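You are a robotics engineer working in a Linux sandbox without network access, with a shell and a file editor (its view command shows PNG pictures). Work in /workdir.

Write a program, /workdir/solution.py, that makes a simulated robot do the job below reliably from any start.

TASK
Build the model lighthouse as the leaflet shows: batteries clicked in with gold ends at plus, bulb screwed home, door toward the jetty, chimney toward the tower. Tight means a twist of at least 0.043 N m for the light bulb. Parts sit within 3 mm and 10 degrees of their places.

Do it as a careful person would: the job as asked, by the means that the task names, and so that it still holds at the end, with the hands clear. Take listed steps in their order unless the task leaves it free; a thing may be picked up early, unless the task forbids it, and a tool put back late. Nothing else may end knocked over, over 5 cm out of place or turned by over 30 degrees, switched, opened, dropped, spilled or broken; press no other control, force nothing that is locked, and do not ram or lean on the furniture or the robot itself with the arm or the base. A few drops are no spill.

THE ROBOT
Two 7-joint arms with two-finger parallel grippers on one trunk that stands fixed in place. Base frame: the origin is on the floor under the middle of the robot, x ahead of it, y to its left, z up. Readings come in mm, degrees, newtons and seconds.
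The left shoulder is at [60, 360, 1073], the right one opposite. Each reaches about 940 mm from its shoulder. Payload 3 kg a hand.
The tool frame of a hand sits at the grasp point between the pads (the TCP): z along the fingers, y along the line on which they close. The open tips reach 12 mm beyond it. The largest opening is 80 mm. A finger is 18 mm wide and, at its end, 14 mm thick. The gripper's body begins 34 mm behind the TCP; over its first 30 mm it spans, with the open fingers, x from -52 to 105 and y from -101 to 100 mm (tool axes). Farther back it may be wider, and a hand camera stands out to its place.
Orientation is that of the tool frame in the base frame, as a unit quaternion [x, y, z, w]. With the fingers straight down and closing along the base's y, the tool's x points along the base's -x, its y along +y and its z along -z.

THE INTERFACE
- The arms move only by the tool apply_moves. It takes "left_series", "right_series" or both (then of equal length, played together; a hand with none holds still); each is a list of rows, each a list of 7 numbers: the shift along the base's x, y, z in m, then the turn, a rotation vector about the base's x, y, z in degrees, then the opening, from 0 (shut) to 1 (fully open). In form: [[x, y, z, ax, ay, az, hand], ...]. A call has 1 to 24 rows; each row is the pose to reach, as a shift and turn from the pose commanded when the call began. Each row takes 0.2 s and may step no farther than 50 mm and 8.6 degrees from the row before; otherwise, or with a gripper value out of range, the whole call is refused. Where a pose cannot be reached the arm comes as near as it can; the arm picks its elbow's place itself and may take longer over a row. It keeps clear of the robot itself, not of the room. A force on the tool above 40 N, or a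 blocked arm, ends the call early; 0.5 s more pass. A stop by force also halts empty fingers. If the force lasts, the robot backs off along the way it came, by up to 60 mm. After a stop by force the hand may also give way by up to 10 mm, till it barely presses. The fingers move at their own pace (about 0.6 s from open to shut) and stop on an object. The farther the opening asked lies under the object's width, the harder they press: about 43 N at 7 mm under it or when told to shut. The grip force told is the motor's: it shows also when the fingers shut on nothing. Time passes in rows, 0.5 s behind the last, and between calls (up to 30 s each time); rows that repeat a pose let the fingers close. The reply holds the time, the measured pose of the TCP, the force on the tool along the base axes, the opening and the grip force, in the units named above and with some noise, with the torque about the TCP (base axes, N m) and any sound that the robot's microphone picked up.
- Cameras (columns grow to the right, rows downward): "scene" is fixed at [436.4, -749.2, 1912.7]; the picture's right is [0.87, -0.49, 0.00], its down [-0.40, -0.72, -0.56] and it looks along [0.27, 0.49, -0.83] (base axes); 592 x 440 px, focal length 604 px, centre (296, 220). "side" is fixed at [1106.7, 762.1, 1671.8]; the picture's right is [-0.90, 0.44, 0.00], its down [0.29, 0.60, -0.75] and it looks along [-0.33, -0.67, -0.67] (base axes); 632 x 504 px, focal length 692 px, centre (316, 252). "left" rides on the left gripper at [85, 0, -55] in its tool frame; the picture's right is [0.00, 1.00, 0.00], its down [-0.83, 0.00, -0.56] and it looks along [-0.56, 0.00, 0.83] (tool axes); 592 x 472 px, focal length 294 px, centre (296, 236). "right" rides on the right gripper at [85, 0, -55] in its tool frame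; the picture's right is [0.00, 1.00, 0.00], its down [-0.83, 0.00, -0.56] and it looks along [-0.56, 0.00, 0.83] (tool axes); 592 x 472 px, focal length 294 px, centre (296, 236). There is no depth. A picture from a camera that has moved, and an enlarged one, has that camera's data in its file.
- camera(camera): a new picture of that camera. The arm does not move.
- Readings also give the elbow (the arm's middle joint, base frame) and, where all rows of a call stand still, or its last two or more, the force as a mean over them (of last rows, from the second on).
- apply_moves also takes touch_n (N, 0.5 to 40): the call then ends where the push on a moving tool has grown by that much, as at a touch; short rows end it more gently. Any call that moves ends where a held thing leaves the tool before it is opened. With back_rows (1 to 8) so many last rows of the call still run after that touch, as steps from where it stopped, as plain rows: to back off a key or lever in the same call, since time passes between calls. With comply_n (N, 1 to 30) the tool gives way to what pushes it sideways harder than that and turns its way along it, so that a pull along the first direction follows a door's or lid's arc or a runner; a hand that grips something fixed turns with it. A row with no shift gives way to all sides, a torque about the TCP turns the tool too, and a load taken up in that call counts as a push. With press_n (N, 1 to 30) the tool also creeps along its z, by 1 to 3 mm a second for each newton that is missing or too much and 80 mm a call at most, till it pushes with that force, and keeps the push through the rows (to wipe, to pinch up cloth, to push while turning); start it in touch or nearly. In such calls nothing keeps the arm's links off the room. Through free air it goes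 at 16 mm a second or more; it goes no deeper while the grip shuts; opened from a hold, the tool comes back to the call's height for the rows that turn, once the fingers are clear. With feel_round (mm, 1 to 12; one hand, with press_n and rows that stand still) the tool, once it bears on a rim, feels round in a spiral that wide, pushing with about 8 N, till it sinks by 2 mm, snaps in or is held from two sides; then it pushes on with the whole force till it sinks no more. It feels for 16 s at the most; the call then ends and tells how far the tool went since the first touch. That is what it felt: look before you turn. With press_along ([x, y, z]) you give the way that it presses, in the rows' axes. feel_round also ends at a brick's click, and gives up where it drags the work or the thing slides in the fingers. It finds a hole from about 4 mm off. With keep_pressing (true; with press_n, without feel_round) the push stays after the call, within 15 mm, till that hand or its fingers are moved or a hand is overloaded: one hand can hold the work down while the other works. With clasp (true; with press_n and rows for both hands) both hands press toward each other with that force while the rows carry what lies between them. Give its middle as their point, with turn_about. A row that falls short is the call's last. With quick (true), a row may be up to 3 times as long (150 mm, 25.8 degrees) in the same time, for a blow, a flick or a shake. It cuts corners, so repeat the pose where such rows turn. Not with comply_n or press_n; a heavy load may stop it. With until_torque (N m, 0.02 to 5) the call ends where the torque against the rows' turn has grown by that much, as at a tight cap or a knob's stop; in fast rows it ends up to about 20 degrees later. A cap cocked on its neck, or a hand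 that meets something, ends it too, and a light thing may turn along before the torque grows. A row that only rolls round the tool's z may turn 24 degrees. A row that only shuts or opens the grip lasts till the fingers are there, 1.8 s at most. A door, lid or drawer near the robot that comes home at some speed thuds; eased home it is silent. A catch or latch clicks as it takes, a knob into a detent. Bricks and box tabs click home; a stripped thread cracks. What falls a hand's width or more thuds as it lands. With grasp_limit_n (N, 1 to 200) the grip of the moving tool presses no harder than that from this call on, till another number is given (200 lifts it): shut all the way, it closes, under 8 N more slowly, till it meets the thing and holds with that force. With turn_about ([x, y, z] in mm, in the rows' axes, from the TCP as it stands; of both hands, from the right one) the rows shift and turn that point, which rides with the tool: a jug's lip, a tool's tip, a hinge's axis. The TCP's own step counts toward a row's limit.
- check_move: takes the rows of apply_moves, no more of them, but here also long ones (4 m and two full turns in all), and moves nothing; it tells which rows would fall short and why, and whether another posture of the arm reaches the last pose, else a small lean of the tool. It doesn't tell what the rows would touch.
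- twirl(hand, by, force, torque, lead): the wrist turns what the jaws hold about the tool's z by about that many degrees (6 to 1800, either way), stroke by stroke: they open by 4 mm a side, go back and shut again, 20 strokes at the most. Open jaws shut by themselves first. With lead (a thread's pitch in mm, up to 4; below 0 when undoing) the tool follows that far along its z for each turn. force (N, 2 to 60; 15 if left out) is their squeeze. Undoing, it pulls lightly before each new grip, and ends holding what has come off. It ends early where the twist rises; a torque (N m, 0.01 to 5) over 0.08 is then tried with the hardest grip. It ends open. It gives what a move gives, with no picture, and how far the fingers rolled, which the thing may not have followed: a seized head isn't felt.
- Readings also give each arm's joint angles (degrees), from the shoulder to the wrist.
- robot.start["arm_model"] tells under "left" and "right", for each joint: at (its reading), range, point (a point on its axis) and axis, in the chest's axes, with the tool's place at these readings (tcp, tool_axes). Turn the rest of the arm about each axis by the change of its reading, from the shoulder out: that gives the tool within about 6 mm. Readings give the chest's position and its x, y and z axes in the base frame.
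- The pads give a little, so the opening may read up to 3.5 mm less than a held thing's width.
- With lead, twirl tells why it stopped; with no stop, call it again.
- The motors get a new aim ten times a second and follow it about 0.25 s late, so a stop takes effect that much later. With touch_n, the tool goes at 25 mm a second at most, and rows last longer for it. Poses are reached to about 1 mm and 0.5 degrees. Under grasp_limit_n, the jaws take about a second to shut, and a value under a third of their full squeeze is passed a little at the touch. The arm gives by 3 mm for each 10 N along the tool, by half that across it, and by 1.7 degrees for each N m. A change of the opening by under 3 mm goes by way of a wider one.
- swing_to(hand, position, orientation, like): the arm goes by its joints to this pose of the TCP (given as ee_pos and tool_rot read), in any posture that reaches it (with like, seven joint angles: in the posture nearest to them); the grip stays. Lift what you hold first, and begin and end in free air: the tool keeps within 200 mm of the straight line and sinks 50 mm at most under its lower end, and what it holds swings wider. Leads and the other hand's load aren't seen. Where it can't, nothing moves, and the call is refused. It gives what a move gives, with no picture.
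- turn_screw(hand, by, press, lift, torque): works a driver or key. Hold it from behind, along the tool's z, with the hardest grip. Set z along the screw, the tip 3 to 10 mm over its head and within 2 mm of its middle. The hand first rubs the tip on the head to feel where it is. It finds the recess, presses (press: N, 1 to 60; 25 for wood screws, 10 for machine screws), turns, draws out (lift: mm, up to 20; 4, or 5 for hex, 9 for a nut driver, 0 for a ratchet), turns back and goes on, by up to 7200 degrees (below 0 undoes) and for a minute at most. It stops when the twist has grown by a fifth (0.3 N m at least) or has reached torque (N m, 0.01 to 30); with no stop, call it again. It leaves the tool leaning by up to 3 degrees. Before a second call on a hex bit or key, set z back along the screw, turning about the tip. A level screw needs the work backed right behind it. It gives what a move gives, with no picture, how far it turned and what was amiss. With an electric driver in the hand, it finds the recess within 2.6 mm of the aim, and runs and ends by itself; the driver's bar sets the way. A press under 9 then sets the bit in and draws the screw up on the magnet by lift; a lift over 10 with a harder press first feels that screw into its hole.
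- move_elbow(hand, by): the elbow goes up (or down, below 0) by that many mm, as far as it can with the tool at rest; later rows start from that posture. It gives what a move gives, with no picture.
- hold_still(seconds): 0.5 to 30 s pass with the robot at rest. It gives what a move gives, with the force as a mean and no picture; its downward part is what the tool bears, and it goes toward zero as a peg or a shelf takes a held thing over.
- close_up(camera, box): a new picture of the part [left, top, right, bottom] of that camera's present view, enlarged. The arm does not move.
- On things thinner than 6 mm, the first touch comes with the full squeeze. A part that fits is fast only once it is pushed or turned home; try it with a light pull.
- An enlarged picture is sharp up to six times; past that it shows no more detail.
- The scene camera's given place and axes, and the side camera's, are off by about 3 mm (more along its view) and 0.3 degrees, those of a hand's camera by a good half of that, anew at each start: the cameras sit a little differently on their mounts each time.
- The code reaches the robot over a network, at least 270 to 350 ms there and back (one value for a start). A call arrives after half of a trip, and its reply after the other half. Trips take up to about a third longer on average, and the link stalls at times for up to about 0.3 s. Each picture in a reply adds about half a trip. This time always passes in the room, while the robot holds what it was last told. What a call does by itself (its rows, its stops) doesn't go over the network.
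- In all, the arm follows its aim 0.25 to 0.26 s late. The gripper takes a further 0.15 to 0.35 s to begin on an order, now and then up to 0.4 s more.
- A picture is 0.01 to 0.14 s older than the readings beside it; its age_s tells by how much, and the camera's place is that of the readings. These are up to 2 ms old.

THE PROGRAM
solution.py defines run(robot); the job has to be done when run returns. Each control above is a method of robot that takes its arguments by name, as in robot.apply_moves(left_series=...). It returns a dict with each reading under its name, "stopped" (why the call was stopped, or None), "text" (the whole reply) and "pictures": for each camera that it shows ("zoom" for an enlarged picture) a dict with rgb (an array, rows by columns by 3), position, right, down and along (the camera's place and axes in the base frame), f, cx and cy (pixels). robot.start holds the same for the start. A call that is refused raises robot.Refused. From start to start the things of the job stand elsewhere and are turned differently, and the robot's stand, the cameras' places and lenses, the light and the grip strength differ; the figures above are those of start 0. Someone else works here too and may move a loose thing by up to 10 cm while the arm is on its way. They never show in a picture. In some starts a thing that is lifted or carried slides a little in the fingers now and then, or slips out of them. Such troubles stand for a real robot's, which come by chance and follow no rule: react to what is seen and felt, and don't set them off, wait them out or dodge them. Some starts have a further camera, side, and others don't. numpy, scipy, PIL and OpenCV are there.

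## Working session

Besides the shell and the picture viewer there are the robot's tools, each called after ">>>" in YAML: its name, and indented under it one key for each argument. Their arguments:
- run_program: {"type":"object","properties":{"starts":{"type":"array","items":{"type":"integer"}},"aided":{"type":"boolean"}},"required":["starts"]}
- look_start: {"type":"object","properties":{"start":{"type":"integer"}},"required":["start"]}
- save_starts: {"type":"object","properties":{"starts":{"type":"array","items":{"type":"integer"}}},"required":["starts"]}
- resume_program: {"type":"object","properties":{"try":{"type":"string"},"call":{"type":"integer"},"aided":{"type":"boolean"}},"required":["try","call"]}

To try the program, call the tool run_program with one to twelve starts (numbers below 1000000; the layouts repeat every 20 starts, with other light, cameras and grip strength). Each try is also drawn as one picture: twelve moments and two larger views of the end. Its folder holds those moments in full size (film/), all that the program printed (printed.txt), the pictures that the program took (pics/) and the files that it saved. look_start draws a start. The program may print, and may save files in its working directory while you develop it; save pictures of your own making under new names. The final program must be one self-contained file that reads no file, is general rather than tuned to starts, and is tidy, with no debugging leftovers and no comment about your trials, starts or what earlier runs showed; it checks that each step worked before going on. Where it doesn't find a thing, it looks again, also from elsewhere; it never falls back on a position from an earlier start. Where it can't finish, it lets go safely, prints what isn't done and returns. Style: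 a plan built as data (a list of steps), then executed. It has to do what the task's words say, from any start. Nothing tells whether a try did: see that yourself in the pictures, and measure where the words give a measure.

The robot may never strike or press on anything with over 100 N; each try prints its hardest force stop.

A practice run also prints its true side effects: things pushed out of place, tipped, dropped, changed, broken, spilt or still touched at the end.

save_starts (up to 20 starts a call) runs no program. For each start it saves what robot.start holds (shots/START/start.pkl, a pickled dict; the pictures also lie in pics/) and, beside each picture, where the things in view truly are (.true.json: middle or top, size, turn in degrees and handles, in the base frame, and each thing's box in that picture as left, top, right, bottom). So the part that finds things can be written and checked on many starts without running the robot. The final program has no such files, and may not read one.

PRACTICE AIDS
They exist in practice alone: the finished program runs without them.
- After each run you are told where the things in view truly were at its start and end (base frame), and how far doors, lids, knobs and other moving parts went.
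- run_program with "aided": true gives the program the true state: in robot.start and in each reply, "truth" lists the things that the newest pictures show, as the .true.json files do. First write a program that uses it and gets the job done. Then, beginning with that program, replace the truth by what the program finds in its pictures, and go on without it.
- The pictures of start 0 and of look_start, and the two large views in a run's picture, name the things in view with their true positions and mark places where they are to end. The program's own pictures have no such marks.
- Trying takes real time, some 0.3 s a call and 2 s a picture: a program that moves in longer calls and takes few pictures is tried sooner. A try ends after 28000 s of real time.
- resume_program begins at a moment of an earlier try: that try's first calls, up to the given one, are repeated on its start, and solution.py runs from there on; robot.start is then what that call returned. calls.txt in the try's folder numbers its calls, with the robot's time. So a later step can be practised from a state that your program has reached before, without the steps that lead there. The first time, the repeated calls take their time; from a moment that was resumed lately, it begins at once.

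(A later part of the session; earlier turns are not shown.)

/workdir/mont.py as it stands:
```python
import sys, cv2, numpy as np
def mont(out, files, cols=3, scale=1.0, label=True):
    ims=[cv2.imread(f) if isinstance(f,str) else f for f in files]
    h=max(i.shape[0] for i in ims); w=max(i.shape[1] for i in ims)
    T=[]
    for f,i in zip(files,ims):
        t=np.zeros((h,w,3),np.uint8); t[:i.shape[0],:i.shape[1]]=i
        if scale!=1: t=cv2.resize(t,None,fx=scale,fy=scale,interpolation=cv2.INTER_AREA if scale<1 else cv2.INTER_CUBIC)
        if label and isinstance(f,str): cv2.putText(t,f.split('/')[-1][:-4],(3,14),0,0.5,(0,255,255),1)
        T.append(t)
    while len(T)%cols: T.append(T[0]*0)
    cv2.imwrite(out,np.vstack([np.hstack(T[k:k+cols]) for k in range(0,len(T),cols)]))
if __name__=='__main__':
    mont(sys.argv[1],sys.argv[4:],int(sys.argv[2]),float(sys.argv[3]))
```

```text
truly, at the end (base frame, mm): cottage middle [845.0, -290.0, 764.0], turned -90.0 degrees; cottage roof middle [755.0, -292.0, 768.0], turned -90.0 degrees; chimney middle [687.0, -355.0, 761.0], turned -90.0 degrees; jetty middle [683.0, -280.0, 754.0], turned -90.0 degrees; widest tower drum middle [850.0, 95.0, 760.0], turned -90.0 degrees; wide tower drum middle [760.0, 30.0, 760.0], turned -90.0 degrees; middling tower drum middle [825.0, 170.0, 760.0], turned -90.0 degrees; narrow tower drum middle [760.0, 108.0, 760.0], turned -90.0 degrees; narrowest tower drum middle [747.0, 175.0, 760.0], turned -90.0 degrees; gallery middle [850.0, 8.0, 755.0], turned -90.0 degrees; lantern middle [840.0, -390.0, 765.0], turned -90.0 degrees; lantern dome middle [765.0, -392.0, 766.0], turned -90.0 degrees; battery middle [690.0, 130.0, 756.0], turned -90.0 degrees; battery middle [690.0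, 40.0, 756.0], turned -90.0 degrees; light bulb middle [695.0, -415.0, 766.0], turned -90.0 degrees; teal t-shirt middle [698.0, -555.0, 762.0]
left [-0.5  1.4  1.3] [3.7, 12.4, 11.3, 113.5, -12.6, 35.3, -156.9] None
right [-0.1 -0.6 -0.5] [-3.0, 13.2, 18.4, 113.1, -15.5, 35.8, -154.5] None
left [-0.1  0.6 -2.9] [-9.6, -24.2, -3.5, 147.3, -1.1, 56.9, -102.1] None
right [2.  0.5 0.3] [-15.7, -24.2, 2.7, 146.9, 1.2, 57.2, -104.2] None
left [-0.2 -1.  -0.3] [10.3, 32.3, 23.0, 107.9, -46.2, 9.8, -145.0] None
left [ 0.4 -0.6  2.8] [13.3, 49.3, 34.1, 68.6, -29.9, 57.8, -166.8] None
left [-0.  -0.3 -0.5] [21.9, 46.1, 20.1, 69.4, -17.4, 55.3, -81.7] None
left [-0.   0.3 -0.3] [31.5, 44.3, 5.5, 70.1, -5.1, 53.8, 2.3] None
left [-0.6  0.5 -0.7] [40.1, 44.1, -7.2, 70.7, 6.6, 53.3, 77.0] None
left [0.8 0.6 1.8] [9.3, -26.2, -21.5, 146.6, -10.4, 58.4, -95.2] None
right [-1.4  2.5  1.8] [-1.9, 16.0, 14.4, 130.8, -52.8, -1.2, -135.2] None
right [-0.2 -1.9 -0.7] [-15.7, 28.8, 39.0, 104.2, -25.6, 43.2, -164.6] None
right [-0.9 -0.2 -0.1] [-1.9, 24.8, 23.4, 104.9, -14.9, 41.1, -80.1] None
right [ 0.3 -0.3  1.2] [11.2, 23.1, 9.0, 105.1, -5.4, 39.9, 3.3] None
right [-0.2  0.5 -1.2] [22.9, 23.2, -3.8, 104.9, 2.5, 40.2, 78.3] None
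right [2.9 0.4 0.6] [2.1, -24.6, -14.3, 146.4, -6.9, 57.8, -97.5] None

start 4: the program ran to its end; ended at 75 s after 47 calls; force stops 0; side effects: none; picture: runs/013_start4/film.png
truly, at the start (base frame, mm): cottage middle [845.0, -290.0, 764.0], turned -90.0 degrees; cottage roof middle [755.0, -292.0, 768.0], turned -90.0 degrees; chimney middle [687.0, -355.0, 761.0], turned -90.0 degrees; jetty middle [683.0, -280.0, 754.0], turned -90.0 degrees; widest tower drum middle [850.0, 95.0, 760.0], turned -90.0 degrees; wide tower drum middle [760.0, 30.0, 760.0], turned -90.0 degrees; middling tower drum middle [825.0, 170.0, 760.0], turned -90.0 degrees; narrow tower drum middle [760.0, 108.0, 760.0], turned -90.0 degrees; narrowest tower drum middle [747.0, 175.0, 760.0], turned -90.0 degrees; gallery middle [850.0, 8.0, 755.0], turned -90.0 degrees; lantern middle [840.0, -390.0, 765.0], turned -90.0 degrees; lantern dome middle [765.0, -392.0, 766.0], turned -90.0 degrees; battery middle [690.0, 130.0, 756.0], turned -90.0 degrees; battery middle [690.0, 40.0, 756.0], turned -90.0 degrees; light bulb middle [695.0, -415.0, 766.0], turned -90.0 degrees; orange t-shirt middle [717.0, 315.0, 765.0]
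truly, at the end (base frame, mm): cottage middle [845.0, -290.0, 764.0], turned -90.0 degrees; cottage roof middle [755.0, -292.0, 768.0], turned -90.0 degrees; chimney middle [687.0, -355.0, 761.0], turned -90.0 degrees; jetty middle [683.0, -280.0, 754.0], turned -90.0 degrees; widest tower drum middle [850.0, 95.0, 760.0], turned -90.0 degrees; wide tower drum middle [760.0, 30.0, 760.0], turned -90.0 degrees; middling tower drum middle [825.0, 170.0, 760.0], turned -90.0 degrees; narrow tower drum middle [760.0, 108.0, 760.0], turned -90.0 degrees; narrowest tower drum middle [747.0, 175.0, 760.0], turned -90.0 degrees; gallery middle [850.0, 8.0, 755.0], turned -90.0 degrees; lantern middle [840.0, -390.0, 765.0], turned -90.0 degrees; lantern dome middle [765.0, -392.0, 766.0], turned -90.0 degrees; battery middle [690.0, 130.0, 756.0], turned -90.0 degrees; battery middle [690.0, 40.0, 756.0], turned -90.0 degrees; light bulb middle [695.0, -415.0, 766.0], turned -90.0 degrees; teal t-shirt middle [698.0, -555.0, 762.0]
left [ 0.9 -0.1  0.7] [-6.9, 13.6, 22.6, 112.7, -17.2, 36.3, -153.8] None
right [-0.1 -0.8  0. ] [2.0, 12.8, 13.2, 113.2, -13.1, 35.6, -156.2] None
left [-0.2 -0.1 -1.1] [-19.3, -24.7, 6.0, 147.4, 3.2, 57.0, -105.2] None
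right [0.1 0.9 1.2] [-11.0, -24.5, -1.7, 146.9, -1.2, 57.6, -102.0] None
left [0.1 1.2 2.2] [3.8, 33.9, 30.1, 107.0, -54.6, 12.4, -140.3] None
left [-0.5 -0.3 -0.9] [10.1, 51.6, 40.0, 68.3, -35.4, 59.4, -164.4] None
left [-0.5 -0.6 -1.4] [18.1, 47.2, 26.0, 69.6, -22.9, 55.7, -79.4] None
left [ 0.4 -0.5  0.6] [26.1, 45.3, 13.7, 69.1, -11.5, 54.9, 5.2] None
left [ 0.2 -0.1 -0.1] [35.3, 44.3, 0.0, 69.9, -0.2, 53.8, 80.1] None
left [-0.1 -0.6 -1.3] [0.2, -25.0, -12.7, 147.2, -6.1, 57.4, -98.3] None
right [-0.3  0.7 -1.3] [1.1, 16.2, 11.4, 131.1, -49.7, -2.0, -138.1] None
right [-0.2  1.   0.2] [-13.6, 28.1, 36.9, 104.1, -24.3, 42.8, -165.0] None
right [-0.1 -2.3  0.1] [-0.7, 24.4, 21.8, 105.2, -13.3, 40.3, -81.4] None
right [ 0.5  0.  -0.1] [12.6, 23.3, 7.4, 104.8, -4.2, 40.3, 2.3] None
right [-1.1 -0.3  0.2] [24.5, 22.8, -5.5, 105.5, 3.0, 39.6, 78.3] None
right [-0.4 -0.4  0.5] [3.7, -25.5, -16.0, 147.0, -8.1, 57.8, -96.7] None

start 5: the program ran to its end; ended at 75 s after 47 calls; force stops 0; side effects: none; picture: runs/013_start5/film.png
truly, at the start (base frame, mm): cottage middle [845.0, -290.0, 764.0], turned -90.0 degrees; cottage roof middle [755.0, -292.0, 768.0], turned -90.0 degrees; chimney middle [687.0, -355.0, 761.0], turned -90.0 degrees; jetty middle [683.0, -280.0, 754.0], turned -90.0 degrees; widest tower drum middle [850.0, 95.0, 760.0], turned -90.0 degrees; wide tower drum middle [760.0, 30.0, 760.0], turned -90.0 degrees; middling tower drum middle [825.0, 170.0, 760.0], turned -90.0 degrees; narrow tower drum middle [760.0, 108.0, 760.0], turned -90.0 degrees; narrowest tower drum middle [747.0, 175.0, 760.0], turned -90.0 degrees; gallery middle [850.0, 8.0, 755.0], turned -90.0 degrees; lantern middle [840.0, -390.0,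 765.0], turned -90.0 degrees; lantern dome middle [765.0, -392.0, 766.0], turned -90.0 degrees; battery middle [690.0, 130.0, 756.0], turned -90.0 degrees; battery middle [690.0, 40.0, 756.0], turned -90.0 degrees; light bulb middle [695.0, -415.0, 766.0], turned -90.0 degrees; model island middle [740.0, -120.0, 825.0], turned -90.0 degrees
truly, at the end (base frame, mm): cottage middle [845.0, -290.0, 764.0], turned -90.0 degrees; cottage roof middle [755.0, -292.0, 768.0], turned -90.0 degrees; chimney middle [687.0, -355.0, 761.0], turned -90.0 degrees; jetty middle [683.0, -280.0, 754.0], turned -90.0 degrees; widest tower drum middle [850.0, 95.0, 760.0], turned -90.0 degrees; wide tower drum middle [760.0, 30.0, 760.0], turned -90.0 degrees; middling tower drum middle [825.0, 170.0, 760.0], turned -90.0 degrees; narrow tower drum middle [760.0, 108.0, 760.0], turned -90.0 degrees; narrowest tower drum middle [747.0, 175.0, 760.0], turned -90.0 degrees; gallery middle [850.0, 8.0, 755.0], turned -90.0 degrees; lantern middle [840.0, -390.0, 765.0], turned -90.0 degrees; lantern dome middle [765.0, -392.0, 766.0], turned -90.0 degrees; battery middle [690.0, 130.0, 756.0], turned -90.0 degrees; battery middle [690.0, 40.0, 756.0], turned -90.0 degrees; light bulb middle [695.0, -415.0, 766.0], turned -90.0 degrees; teal t-shirt middle [698.0, -555.0, 762.0]
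left [-0.2  0.7 -0.1] [-8.3, 13.5, 23.9, 113.2, -17.9, 35.8, -153.3] None
right [ 0.8 -0.2  0.1] [-6.7, 13.6, 22.3, 112.9, -16.8, 36.1, -153.8] None
left [-0.2 -1.2 -1.1] [-20.4, -24.7, 7.1, 147.3, 4.2, 57.3, -106.0] None
right [-1.   0.1 -0.3] [-19.1, -24.7, 5.8, 147.2, 2.9, 57.4, -105.2] None
left [0.4 0.8 1.5] [1.6, 34.9, 32.7, 106.6, -56.4, 13.7, -139.5] None
left [ 0.4  0.  -1.1] [9.1, 52.4, 41.8, 67.9, -36.9, 59.9, -164.2] None
left [-0.5 -0.2  0.4] [17.1, 47.5, 27.7, 69.3, -24.4, 56.4, -78.4] None
left [-0.1  0.4 -0.5] [26.2, 45.0, 13.3, 69.8, -11.1, 54.3, 4.9] None
left [-0.   0.   0.9] [35.6, 44.2, -0.4, 69.9, 0.2, 53.9, 80.1] None
left [-0.8 -0.6 -0.9] [-1.0, -25.1, -11.4, 147.4, -5.9, 57.3, -98.5] None
right [0.5 0.2 1.1] [-6.7, 16.9, 18.5, 129.7, -57.8, -0.7, -132.1] None
right [-2.  -0.1 -1. ] [-18.4, 29.9, 42.4, 104.2, -28.2, 43.9, -162.4] None
right [ 1.1 -0.4  0.2] [-4.7, 25.6, 26.5, 104.3, -16.8, 41.6, -79.2] None
right [-0.6 -0.5 -0.5] [8.9, 23.3, 11.5, 105.3, -7.2, 40.0, 4.8] None
right [0.7 0.9 1.1] [20.7, 23.0, -1.3, 104.8, 0.8, 40.2, 79.6] None
right [ 0.2  0.3 -1.3] [0.0, -24.8, -12.5, 147.1, -6.0, 57.4, -98.5] None

start 6: the program ran to its end; ended at 72 s after 47 calls; force stops 0; side effects: none; picture: runs/013_start6/film.png
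truly, at the start (base frame, mm): cottage middle [845.0, -290.0, 764.0], turned -90.0 degrees; cottage roof middle [755.0, -292.0, 768.0], turned -90.0 degrees; chimney middle [687.0, -355.0, 761.0], turned -90.0 degrees; jetty middle [683.0, -280.0, 754.0], turned -90.0 degrees; widest tower drum middle [850.0, 95.0, 760.0], turned -90.0 degrees; wide tower drum middle [760.0, 30.0, 760.0], turned -90.0 degrees; middling tower drum middle [825.0, 170.0, 760.0], turned -90.0 degrees; narrow tower drum middle [760.0, 108.0, 760.0], turned -90.0 degrees; narrowest tower drum middle [747.0, 175.0, 760.0], turned -90.0 degrees; gallery middle [850.0, 8.0, 755.0], turned -90.0 degrees; lantern middle [840.0, -390.0, 765.0], turned -90.0 degrees; lantern dome middle [765.0, -392.0, 766.0], turned -90.0 degrees; battery middle [690.0, 130.0, 756.0], turned -90.0 degrees; battery middle [690.0, 40.0, 756.0], turned -90.0 degrees; light bulb middle [695.0, -415.0, 766.0], turned -90.0 degrees; orange t-shirt middle [717.0, 315.0, 765.0]
truly, at the end (base frame, mm): cottage middle [845.0, -290.0, 764.0], turned -90.0 degrees; cottage roof middle [755.0, -292.0, 768.0], turned -90.0 degrees; chimney middle [687.0, -355.0, 761.0], turned -90.0 degrees; jetty middle [683.0, -280.0, 754.0], turned -90.0 degrees; widest tower drum middle [850.0, 95.0, 760.0], turned -90.0 degrees; wide tower drum middle [760.0, 30.0, 760.0], turned -90.0 degrees; middling tower drum middle [825.0, 170.0, 760.0], turned -90.0 degrees; narrow tower drum middle [760.0, 108.0, 760.0], turned -90.0 degrees; narrowest tower drum middle [747.0, 175.0, 760.0], turned -90.0 degrees; gallery middle [850.0, 8.0, 755.0], turned -90.0 degrees; lantern middle [840.0, -390.0, 765.0], turned -90.0 degrees;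 lantern dome middle [765.0, -392.0, 766.0], turned -90.0 degrees; battery middle [690.0, 130.0, 756.0], turned -90.0 degrees; battery middle [690.0, 40.0, 756.0], turned -90.0 degrees; light bulb middle [695.0, -415.0, 766.0], turned -90.0 degrees; teal t-shirt middle [698.0, -555.0, 762.0]
left [-0.1  0.5  0.8] [-4.8, 13.1, 20.2, 113.2, -16.1, 35.8, -154.6] None
right [ 0.1 -0.1 -0.5] [3.4, 12.8, 11.7, 113.2, -12.8, 35.4, -156.5] None
left [-0.4 -0.7 -0.7] [-17.1, -24.6, 3.9, 147.3, 2.4, 57.1, -105.0] None
right [0.3 0.6 0.9] [-9.7, -24.4, -3.2, 146.9, -1.4, 57.7, -101.8] None
left [-0.5 -1.   2.3] [4.4, 33.9, 29.6, 106.8, -54.0, 12.6, -140.7] None
left [ 0.2  1.5 -2.2] [9.9, 51.3, 39.6, 68.8, -35.0, 58.8, -164.8] None
left [ 0.2 -1.2 -0.1] [18.5, 47.4, 25.5, 68.8, -22.3, 56.3, -79.6] None
left [-0.4  0.4  0.7] [27.7, 44.7, 11.1, 69.7, -9.2, 54.7, 4.5] None
left [0.2 0.6 0.5] [36.8, 44.2, -2.3, 69.9, 1.9, 53.9, 78.8] None
left [-0.2 -0.9  0.1] [2.7, -25.6, -15.0, 147.4, -7.6, 57.2, -97.2] None
right [-0.3  0.2 -0. ] [2.1, 16.0, 10.3, 131.5, -48.5, -2.8, -139.7] None
right [-0.   0.3 -0.1] [-12.8, 27.9, 35.8, 104.1, -23.3, 42.8, -165.1] None
right [-0.6 -1.  -0.4] [0.4, 24.2, 20.7, 105.2, -12.9, 40.3, -81.4] None
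right [ 0.1 -0.2 -0.3] [13.6, 23.2, 6.4, 104.9, -4.0, 40.3, 2.6] None
right [0.9 0.8 0.9] [25.3, 23.1, -6.3, 105.0, 3.4, 39.9, 77.8] None
right [ 0.  -0.5 -0.4] [4.3, -25.5, -16.8, 147.1, -8.3, 57.5, -97.0] None

start 7: the program ran to its end; ended at 76 s after 47 calls; force stops 0; side effects: none; picture: runs/013_start7/film.png
truly, at the start (base frame, mm): cottage middle [845.0, -290.0, 764.0], turned -90.0 degrees; cottage roof middle [755.0, -292.0, 768.0], turned -90.0 degrees; chimney middle [687.0, -355.0, 761.0], turned -90.0 degrees; jetty middle [683.0, -280.0, 754.0], turned -90.0 degrees; widest tower drum middle [850.0, 95.0, 760.0], turned -90.0 degrees; wide tower drum middle [760.0, 30.0, 760.0], turned -90.0 degrees; middling tower drum middle [825.0, 170.0, 760.0], turned -90.0 degrees; narrow tower drum middle [760.0, 108.0, 760.0], turned -90.0 degrees; narrowest tower drum middle [747.0, 175.0, 760.0], turned -90.0 degrees; gallery middle [850.0, 8.0, 755.0], turned -90.0 degrees; lantern middle [840.0, -390.0, 765.0], turned -90.0 degrees; lantern dome middle [765.0, -392.0, 766.0], turned -90.0 degrees; battery middle [690.0, 130.0, 756.0], turned -90.0 degrees; battery middle [690.0, 40.0, 756.0], turned -90.0 degrees; light bulb middle [695.0, -415.0, 766.0], turned -90.0 degrees; orange t-shirt middle [717.0, 315.0, 765.0]
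truly, at the end (base frame, mm): cottage middle [845.0, -290.0, 764.0], turned -90.0 degrees; cottage roof middle [755.0, -292.0, 768.0], turned -90.0 degrees; chimney middle [687.0, -355.0, 761.0], turned -90.0 degrees; jetty middle [683.0, -280.0, 754.0], turned -90.0 degrees; widest tower drum middle [850.0, 95.0, 760.0], turned -90.0 degrees; wide tower drum middle [760.0, 30.0, 760.0], turned -90.0 degrees; middling tower drum middle [825.0, 170.0, 760.0], turned -90.0 degrees; narrow tower drum middle [760.0, 108.0, 760.0], turned -90.0 degrees; narrowest tower drum middle [747.0, 175.0, 760.0], turned -90.0 degrees; gallery middle [850.0, 8.0, 755.0], turned -90.0 degrees; lantern middle [840.0, -390.0, 765.0], turned -90.0 degrees; lantern dome middle [765.0, -392.0, 766.0], turned -90.0 degrees; battery middle [690.0, 130.0, 756.0], turned -90.0 degrees; battery middle [690.0, 40.0, 756.0], turned -90.0 degrees; light bulb middle [695.0, -415.0, 766.0], turned -90.0 degrees; teal t-shirt middle [698.0, -555.0, 762.0]
left [ 0.2 -0.2 -0.5] [-0.8, 13.0, 16.1, 113.1, -14.4, 35.8, -155.6] None
right [-0.2  0.6  0.2] [2.7, 12.7, 12.5, 113.3, -13.1, 35.4, -156.3] None
left [-0.1  0.3 -0.2] [-13.6, -24.6, 0.4, 147.3, 0.5, 57.1, -103.2] None
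right [-0.6  0.4  0.8] [-10.4, -24.7, -2.7, 147.2, -0.7, 57.3, -102.5] None
left [-0.2 -0.9  0.1] [8.1, 32.9, 25.3, 107.6, -49.7, 10.3, -143.1] None
left [-0.1  1.5 -0. ] [11.9, 50.3, 36.3, 68.4, -31.7, 58.6, -166.2] None
left [-0.5 -0.3 -0.3] [20.8, 46.7, 22.1, 68.8, -19.5, 56.3, -80.9] None
left [ 0.4 -0.2 -0. ] [30.1, 44.5, 7.6, 69.9, -6.9, 53.9, 3.2] None
left [ 0.1 -0.1  0.4] [38.8, 44.3, -5.3, 70.0, 4.8, 53.8, 77.9] None
left [ 0.  -0.6 -0.1] [5.9, -25.9, -18.1, 147.2, -9.0, 57.6, -96.4] None
right [-1.  -1.2 -1.7] [4.1, 16.0, 7.7, 131.0, -53.2, -2.9, -134.4] None
right [0.6 0.3 1.6] [-14.0, 28.2, 37.2, 103.8, -23.6, 43.2, -165.5] None
right [ 0.4 -0.2 -0.1] [-0.6, 24.7, 21.9, 104.6, -13.0, 41.0, -81.8] None
right [-0.3  1.3 -0.2] [13.1, 23.2, 7.1, 105.0, -4.7, 40.1, 3.3] None
right [-0.3 -0.6 -0.2] [24.2, 23.0, -5.3, 105.2, 3.7, 40.0, 77.6] None
right [ 0.2 -0.7 -0.6] [3.5, -25.3, -16.0, 146.9, -7.8, 57.9, -97.7] None

start 8: the program ran to its end; ended at 73 s after 47 calls; force stops 0; side effects: none; picture: runs/013_start8/film.png
truly, at the start (base frame, mm): cottage middle [845.0, -290.0, 764.0], turned -90.0 degrees; cottage roof middle [755.0, -292.0, 768.0], turned -90.0 degrees; chimney middle [687.0, -355.0, 761.0], turned -90.0 degrees; jetty middle [683.0, -280.0, 754.0], turned -90.0 degrees; widest tower drum middle [850.0, 95.0, 760.0], turned -90.0 degrees; wide tower drum middle [760.0, 30.0, 760.0], turned -90.0 degrees; middling tower drum middle [825.0, 170.0, 760.0], turned -90.0 degrees; narrow tower drum middle [760.0, 108.0, 760.0], turned -90.0 degrees; narrowest tower drum middle [747.0, 175.0, 760.0], turned -90.0 degrees; gallery middle [850.0, 8.0, 755.0], turned -90.0 degrees; lantern middle [840.0, -390.0,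 765.0], turned -90.0 degrees; lantern dome middle [765.0, -392.0, 766.0], turned -90.0 degrees; battery middle [690.0, 130.0, 756.0], turned -90.0 degrees; battery middle [690.0, 40.0, 756.0], turned -90.0 degrees; light bulb middle [695.0, -415.0, 766.0], turned -90.0 degrees; orange t-shirt middle [717.0, 315.0, 765.0]
truly, at the end (base frame, mm): cottage middle [845.0, -290.0, 764.0], turned -90.0 degrees; cottage roof middle [755.0, -292.0, 768.0], turned -90.0 degrees; chimney middle [687.0, -355.0, 761.0], turned -90.0 degrees; jetty middle [683.0, -280.0, 754.0], turned -90.0 degrees; widest tower drum middle [850.0, 95.0, 760.0], turned -90.0 degrees; wide tower drum middle [760.0, 30.0, 760.0], turned -90.0 degrees; middling tower drum middle [825.0, 170.0, 760.0], turned -90.0 degrees; narrow tower drum middle [760.0, 108.0, 760.0], turned -90.0 degrees; narrowest tower drum middle [747.0, 175.0, 760.0], turned -90.0 degrees; gallery middle [850.0, 8.0, 755.0], turned -90.0 degrees; lantern middle [840.0, -390.0, 765.0], turned -90.0 degrees; lantern dome middle [765.0, -392.0, 766.0], turned -90.0 degrees; battery middle [690.0, 130.0, 756.0], turned -90.0 degrees; battery middle [690.0, 40.0, 756.0], turned -90.0 degrees; light bulb middle [695.0, -415.0, 766.0], turned -90.0 degrees; teal t-shirt middle [698.0, -555.0, 762.0]
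left [-0.4  0.5  0.9] [0.8, 12.7, 14.4, 113.3, -13.9, 35.6, -155.8] None
right [-0.3  0.7 -1. ] [3.6, 12.8, 11.6, 113.2, -12.8, 35.5, -156.4] None
left [ 0.5  0.1 -0.4] [-12.2, -24.3, -0.9, 147.0, -0.1, 57.2, -103.1] None
right [-0.8 -1.1  0.1] [-9.7, -24.6, -3.4, 147.1, -1.4, 57.5, -102.0] None
left [ 0.  -0.3  0.2] [9.1, 32.6, 24.3, 107.7, -48.2, 10.1, -143.6] None
left [-0.2  1.7 -0.6] [12.1, 49.7, 35.6, 69.3, -31.0, 57.7, -166.6] None
left [-0.6 -1.6  0.3] [21.1, 46.4, 21.4, 69.2, -18.5, 55.6, -81.0] None
left [-0.7 -0.2 -0.1] [30.6, 44.4, 6.9, 69.9, -5.9, 54.1, 2.8] None
left [ 0.7  0.8 -0.3] [39.3, 44.5, -6.2, 69.7, 5.2, 54.2, 77.5] None
left [-0.6 -0.5  1.2] [6.6, -25.9, -18.7, 146.8, -9.4, 58.4, -95.8] None
right [1.5 0.8 1.4] [1.5, 16.1, 11.0, 131.3, -47.2, -2.8, -140.7] None
right [ 0.4  1.1 -1.7] [-12.4, 28.1, 35.6, 103.8, -23.4, 43.0, -165.4] None
right [-0.4 -1.7  0.2] [0.6, 24.2, 20.5, 105.0, -12.9, 40.8, -81.4] None
right [ 0.1 -0.3  0.5] [13.4, 23.0, 6.5, 105.3, -3.6, 39.7, 2.2] None
right [-0.1 -0.2 -1.4] [25.0, 23.2, -6.1, 105.1, 4.0, 40.0, 77.5] None
right [-0.2  0.9 -0.9] [4.7, -25.8, -17.1, 147.4, -8.2, 57.3, -96.8] None

start 9: the program ran to its end; ended at 72 s after 47 calls; force stops 0; side effects: none; picture: runs/013_start9/film.png
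truly, at the start (base frame, mm): cottage middle [845.0, -290.0, 764.0], turned -90.0 degrees; cottage roof middle [755.0, -292.0, 768.0], turned -90.0 degrees; chimney middle [687.0, -355.0, 761.0], turned -90.0 degrees; jetty middle [683.0, -280.0, 754.0], turned -90.0 degrees; widest tower drum middle [850.0, 95.0, 760.0], turned -90.0 degrees; wide tower drum middle [760.0, 30.0, 760.0], turned -90.0 degrees; middling tower drum middle [825.0, 170.0, 760.0], turned -90.0 degrees; narrow tower drum middle [760.0, 108.0, 760.0], turned -90.0 degrees; narrowest tower drum middle [747.0, 175.0, 760.0], turned -90.0 degrees; gallery middle [850.0, 8.0, 755.0], turned -90.0 degrees; lantern middle [840.0, -390.0, 765.0], turned -90.0 degrees; lantern dome middle [765.0, -392.0, 766.0], turned -90.0 degrees; battery middle [690.0, 130.0, 756.0], turned -90.0 degrees; battery middle [690.0, 40.0, 756.0], turned -90.0 degrees; light bulb middle [695.0, -415.0, 766.0], turned -90.0 degrees; orange t-shirt middle [717.0, 315.0, 765.0]
truly, at the end (base frame, mm): cottage middle [845.0, -290.0, 764.0], turned -90.0 degrees; cottage roof middle [755.0, -292.0, 768.0], turned -90.0 degrees; chimney middle [687.0, -355.0, 761.0], turned -90.0 degrees; jetty middle [683.0, -280.0, 754.0], turned -90.0 degrees; widest tower drum middle [850.0, 95.0, 760.0], turned -90.0 degrees; wide tower drum middle [760.0, 30.0, 760.0], turned -90.0 degrees; middling tower drum middle [825.0, 170.0, 760.0], turned -90.0 degrees; narrow tower drum middle [760.0, 108.0, 760.0], turned -90.0 degrees; narrowest tower drum middle [747.0, 175.0, 760.0], turned -90.0 degrees; gallery middle [850.0, 8.0, 755.0], turned -90.0 degrees; lantern middle [840.0, -390.0, 765.0], turned -90.0 degrees;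 lantern dome middle [765.0, -392.0, 766.0], turned -90.0 degrees; battery middle [690.0, 130.0, 756.0], turned -90.0 degrees; battery middle [690.0, 40.0, 756.0], turned -90.0 degrees; light bulb middle [695.0, -415.0, 766.0], turned -90.0 degrees; teal t-shirt middle [698.0, -555.0, 762.0]
left [0.  1.6 0.6] [0.1, 12.9, 15.1, 113.1, -14.1, 35.9, -156.0] None
right [ 0.2 -0.1  0.3] [-13.2, 14.3, 29.3, 112.6, -20.2, 37.0, -151.7] None
left [ 1.  -0.2 -1.1] [-12.9, -24.4, -0.1, 147.3, 0.1, 56.8, -103.0] None
right [-1.   1.5 -1.7] [-25.0, -25.3, 11.5, 147.7, 6.4, 56.9, -108.1] None
left [-0.4 -1.7 -0.5] [8.7, 32.9, 24.8, 107.5, -49.0, 10.2, -143.4] None
left [-0.7  1.2  0.9] [12.0, 49.6, 35.9, 69.2, -31.4, 58.0, -166.1] None
left [-0.5 -0.6 -0.3] [20.7, 46.3, 21.9, 69.6, -18.9, 55.3, -81.4] None
left [-0.3  0.   0.4] [30.2, 44.3, 7.4, 70.2, -6.0, 53.7, 3.0] None
left [ 0.5  0.  -0.4] [39.0, 44.7, -5.7, 69.3, 5.2, 54.6, 77.7] None
left [ 0.9 -1.3  0.1] [6.2, -25.6, -18.2, 146.9, -9.1, 57.8, -96.2] None
right [ 0.6 -0.5  1.5] [-12.9, 17.8, 24.6, 128.5, -65.3, 1.3, -126.0] None
right [ 0.5 -0.1 -1.5] [-21.6, 32.0, 46.4, 103.4, -32.0, 45.4, -160.6] None
right [-0.2  0.3  2. ] [-8.2, 26.1, 30.5, 104.5, -19.4, 41.9, -77.3] None
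right [-0.4  0.  -0.9] [5.6, 23.8, 15.2, 105.0, -9.2, 40.5, 5.9] None
right [ 0.3 -0.2 -0.2] [17.7, 23.0, 1.9, 105.1, -1.3, 39.9, 80.8] None
right [-1.1  0.4 -0.4] [-5.1, -24.8, -7.5, 147.2, -3.7, 57.5, -100.3] None

start 10: the program ran to its end; ended at 75 s after 47 calls; force stops 0; side effects: none; picture: runs/013_start10/film.png
truly, at the start (base frame, mm): cottage middle [845.0, -290.0, 764.0], turned -90.0 degrees; cottage roof middle [755.0, -292.0, 768.0], turned -90.0 degrees; chimney middle [687.0, -355.0, 761.0], turned -90.0 degrees; jetty middle [683.0, -280.0, 754.0], turned -90.0 degrees; widest tower drum middle [850.0, 95.0, 760.0], turned -90.0 degrees; wide tower drum middle [760.0, 30.0, 760.0], turned -90.0 degrees; middling tower drum middle [825.0, 170.0, 760.0], turned -90.0 degrees; narrow tower drum middle [760.0, 108.0, 760.0], turned -90.0 degrees; narrowest tower drum middle [747.0, 175.0, 760.0], turned -90.0 degrees; gallery middle [850.0, 8.0, 755.0], turned -90.0 degrees; lantern middle [840.0, -390.0, 765.0], turned -90.0 degrees; lantern dome middle [765.0, -392.0, 766.0], turned -90.0 degrees; battery middle [690.0, 130.0, 756.0], turned -90.0 degrees; battery middle [690.0, 40.0, 756.0], turned -90.0 degrees; light bulb middle [695.0, -415.0, 766.0], turned -90.0 degrees; orange t-shirt middle [717.0, 315.0, 765.0]
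truly, at the end (base frame, mm): cottage middle [845.0, -290.0, 764.0], turned -90.0 degrees; cottage roof middle [755.0, -292.0, 768.0], turned -90.0 degrees; chimney middle [687.0, -355.0, 761.0], turned -90.0 degrees; jetty middle [683.0, -280.0, 754.0], turned -90.0 degrees; widest tower drum middle [850.0, 95.0, 760.0], turned -90.0 degrees; wide tower drum middle [760.0, 30.0, 760.0], turned -90.0 degrees; middling tower drum middle [825.0, 170.0, 760.0], turned -90.0 degrees; narrow tower drum middle [760.0, 108.0, 760.0], turned -90.0 degrees; narrowest tower drum middle [747.0, 175.0, 760.0], turned -90.0 degrees; gallery middle [850.0, 8.0, 755.0], turned -90.0 degrees; lantern middle [840.0, -390.0, 765.0], turned -90.0 degrees; lantern dome middle [765.0, -392.0, 766.0], turned -90.0 degrees; battery middle [690.0, 130.0, 756.0], turned -90.0 degrees; battery middle [690.0, 40.0, 756.0], turned -90.0 degrees; light bulb middle [695.0, -415.0, 766.0], turned -90.0 degrees; teal t-shirt middle [698.0, -555.0, 762.0]
left [-1.   1.1 -0.1] [1.8, 12.6, 13.3, 113.6, -13.2, 35.3, -156.3] None
right [ 0.4 -0.1  0.1] [2.4, 12.8, 12.7, 113.1, -13.1, 35.6, -156.4] None
left [ 0.9 -0.3 -0.7] [-11.2, -24.3, -1.8, 147.0, -0.6, 57.3, -102.2] None
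right [-1.7 -0.2 -0.1] [-10.7, -24.9, -2.4, 147.6, -1.0, 57.1, -102.1] None
left [-0.7 -0.6  1.8] [9.7, 32.1, 23.8, 108.0, -46.6, 10.1, -144.8] None
left [-2.   0.7 -0.8] [12.6, 49.3, 34.8, 69.5, -29.9, 57.5, -166.8] None
left [ 1.6 -0.3 -0.4] [21.9, 46.8, 20.4, 68.1, -17.8, 56.3, -82.0] None
left [0.8 0.2 1.1] [31.1, 44.4, 6.0, 69.7, -5.2, 54.0, 2.4] None
left [-1.8  0.  -0.2] [40.1, 44.1, -7.0, 70.5, 6.0, 53.7, 77.5] None
left [-0.2  0.1 -0.3] [7.4, -26.1, -19.6, 147.1, -10.0, 57.7, -95.6] None
right [ 0.7  0.1 -0.2] [2.0, 16.1, 10.3, 130.9, -50.6, -2.2, -137.4] None
right [-0.4 -0.4 -0.5] [-14.0, 27.9, 36.9, 104.6, -23.7, 42.2, -165.3] None
right [-0.1  0.2  1. ] [-0.2, 24.5, 21.6, 104.7, -13.4, 41.1, -81.1] None
right [ 0.5 -0.7 -0.3] [12.6, 23.2, 7.3, 105.1, -4.1, 39.9, 2.4] None
right [-0.4  0.1  1. ] [24.6, 23.0, -5.5, 105.1, 3.0, 40.2, 78.3] None
right [ 0.8 -0.2  0.6] [3.9, -25.3, -16.1, 146.8, -8.2, 57.9, -96.6] None

start 11: the program ran to its end; ended at 74 s after 47 calls; force stops 0; side effects: none; picture: runs/013_start11/film.png
truly, at the start (base frame, mm): cottage middle [845.0, -290.0, 764.0], turned -90.0 degrees; cottage roof middle [755.0, -292.0, 768.0], turned -90.0 degrees; chimney middle [687.0, -355.0, 761.0], turned -90.0 degrees; jetty middle [683.0, -280.0, 754.0], turned -90.0 degrees; widest tower drum middle [850.0, 95.0, 760.0], turned -90.0 degrees; wide tower drum middle [760.0, 30.0, 760.0], turned -90.0 degrees; middling tower drum middle [825.0, 170.0, 760.0], turned -90.0 degrees; narrow tower drum middle [760.0, 108.0, 760.0], turned -90.0 degrees; narrowest tower drum middle [747.0, 175.0, 760.0], turned -90.0 degrees; gallery middle [850.0, 8.0, 755.0], turned -90.0 degrees; lantern middle [840.0, -390.0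, 765.0], turned -90.0 degrees; lantern dome middle [765.0, -392.0, 766.0], turned -90.0 degrees; battery middle [690.0, 130.0, 756.0], turned -90.0 degrees; battery middle [690.0, 40.0, 756.0], turned -90.0 degrees; light bulb middle [695.0, -415.0, 766.0], turned -90.0 degrees; orange t-shirt middle [717.0, 315.0, 765.0]
truly, at the end (base frame, mm): cottage middle [845.0, -290.0, 764.0], turned -90.0 degrees; cottage roof middle [755.0, -292.0, 768.0], turned -90.0 degrees; chimney middle [687.0, -355.0, 761.0], turned -90.0 degrees; jetty middle [683.0, -280.0, 754.0], turned -90.0 degrees; widest tower drum middle [850.0, 95.0, 760.0], turned -90.0 degrees; wide tower drum middle [760.0, 30.0, 760.0], turned -90.0 degrees; middling tower drum middle [825.0, 170.0, 760.0], turned -90.0 degrees; narrow tower drum middle [760.0, 108.0, 760.0], turned -90.0 degrees; narrowest tower drum middle [747.0, 175.0, 760.0], turned -90.0 degrees; gallery middle [850.0, 8.0, 755.0], turned -90.0 degrees; lantern middle [840.0, -390.0, 765.0], turned -90.0 degrees; lantern dome middle [765.0, -392.0, 766.0], turned -90.0 degrees; battery middle [690.0, 130.0, 756.0], turned -90.0 degrees; battery middle [690.0, 40.0, 756.0], turned -90.0 degrees; light bulb middle [695.0, -415.0, 766.0], turned -90.0 degrees; teal t-shirt middle [698.0, -555.0, 762.0]
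left [-0.5 -0.1  0.6] [-0.7, 12.8, 16.0, 113.2, -14.4, 35.7, -155.5] None
right [-0.4 -0.1  0.2] [2.2, 12.7, 13.0, 113.3, -13.7, 35.6, -155.7] None
left [ 0.3 -0.1 -1.3] [-13.5, -24.4, 0.4, 147.3, 0.5, 57.0, -103.5] None
right [ 0.6 -1.  -1.6] [-11.2, -24.5, -2.0, 147.4, -0.8, 56.6, -102.9] None
left [-2.2 -0.8 -0.8] [8.3, 32.7, 25.2, 108.0, -49.4, 10.0, -142.7] None
left [1.5 1.4 1. ] [12.0, 50.3, 36.2, 68.3, -31.9, 58.4, -166.4] None
left [ 0.3 -1.2 -0.3] [20.6, 46.5, 22.1, 69.3, -19.4, 55.3, -80.8] None
left [0.2 0.3 0.5] [29.7, 44.2, 7.9, 70.5, -6.3, 53.3, 2.6] None
left [-0.1  0.1 -0. ] [38.8, 44.3, -5.4, 70.1, 4.9, 53.7, 77.9] None
left [-0.4  0.9 -0.2] [5.8, -25.8, -18.2, 147.1, -9.2, 57.7, -96.5] None
right [-0.6  1.2  2.3] [2.3, 15.6, 10.1, 131.3, -50.5, -2.5, -137.0] None
right [-0.4  0.3 -0.7] [-13.3, 28.0, 36.4, 104.1, -23.6, 43.0, -165.4] None
right [ 0.6  0.6 -1. ] [0.3, 24.6, 21.1, 104.8, -13.3, 40.4, -81.2] None
right [-0.2 -0.8 -0.2] [13.1, 23.1, 6.8, 105.1, -3.9, 40.1, 2.4] None
right [0.6 0.4 0.8] [24.8, 23.2, -5.8, 104.7, 3.6, 40.4, 77.7] None
right [-2.1  1.4  0.1] [4.3, -26.0, -16.6, 147.3, -8.0, 58.0, -96.9] None
```

```bash
cd /workdir; cat > lv.py <<'E'
import sys,pickle,re,cv2,glob,numpy as np
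from mont import mont
def load(run,start=None):
    d=glob.glob(f'/workdir/runs/{int(run):03d}_start'+('*' if start is None else str(start)))[0]
    return pickle.load(open(d+'/log.pkl','rb'))
if __name__=='__main__':
    run,_,st=sys.argv[1].partition(':'); pat=sys.argv[2]; cols=int(sys.argv[3]) if len(sys.argv)>3 else 3
    sc=float(sys.argv[4]) if len(sys.argv)>4 else 1
    out=sys.argv[5] if len(sys.argv)>5 else 'v/a.png'
    ims=[]
    for s in (st.split(',') if st else [None]):
      for i,(t,p,_) in enumerate(load(run,s)):
        if re.search(pat,t):
            im=np.ascontiguousarray(p['rgb'][:,:,::-1]); cv2.putText(im,f'{s} {i} {t}',(3,16),0,0.6,(0,255,255),2 if sc<0.8 else 1); ims.append(im)
    print(len(ims)); mont(out,ims,cols,sc)
E
python lv.py 13:0,1,2,3,4,5 'survey' 4 0.75
```

```text
12
```

View /workdir/v/a.png

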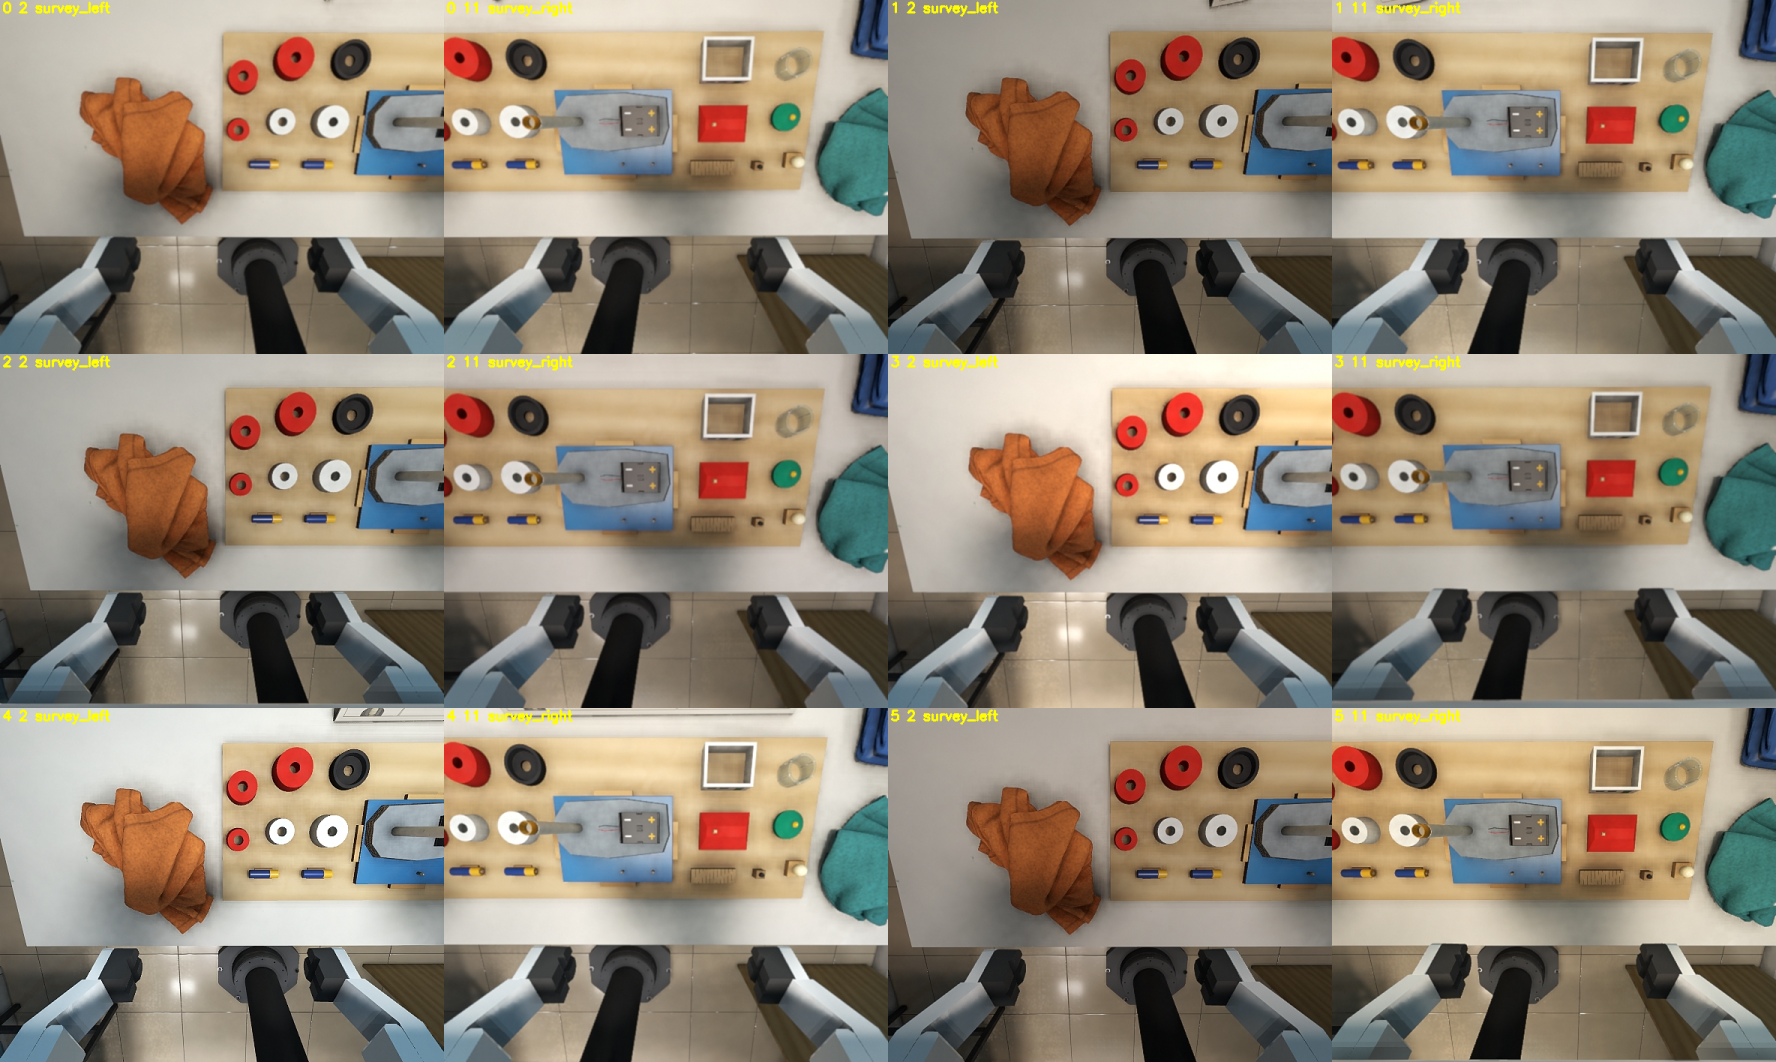

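```bash
cd /workdir; python lv.py 13:3 '^(?!survey|start)' 7 0.42
```

```text
27
```

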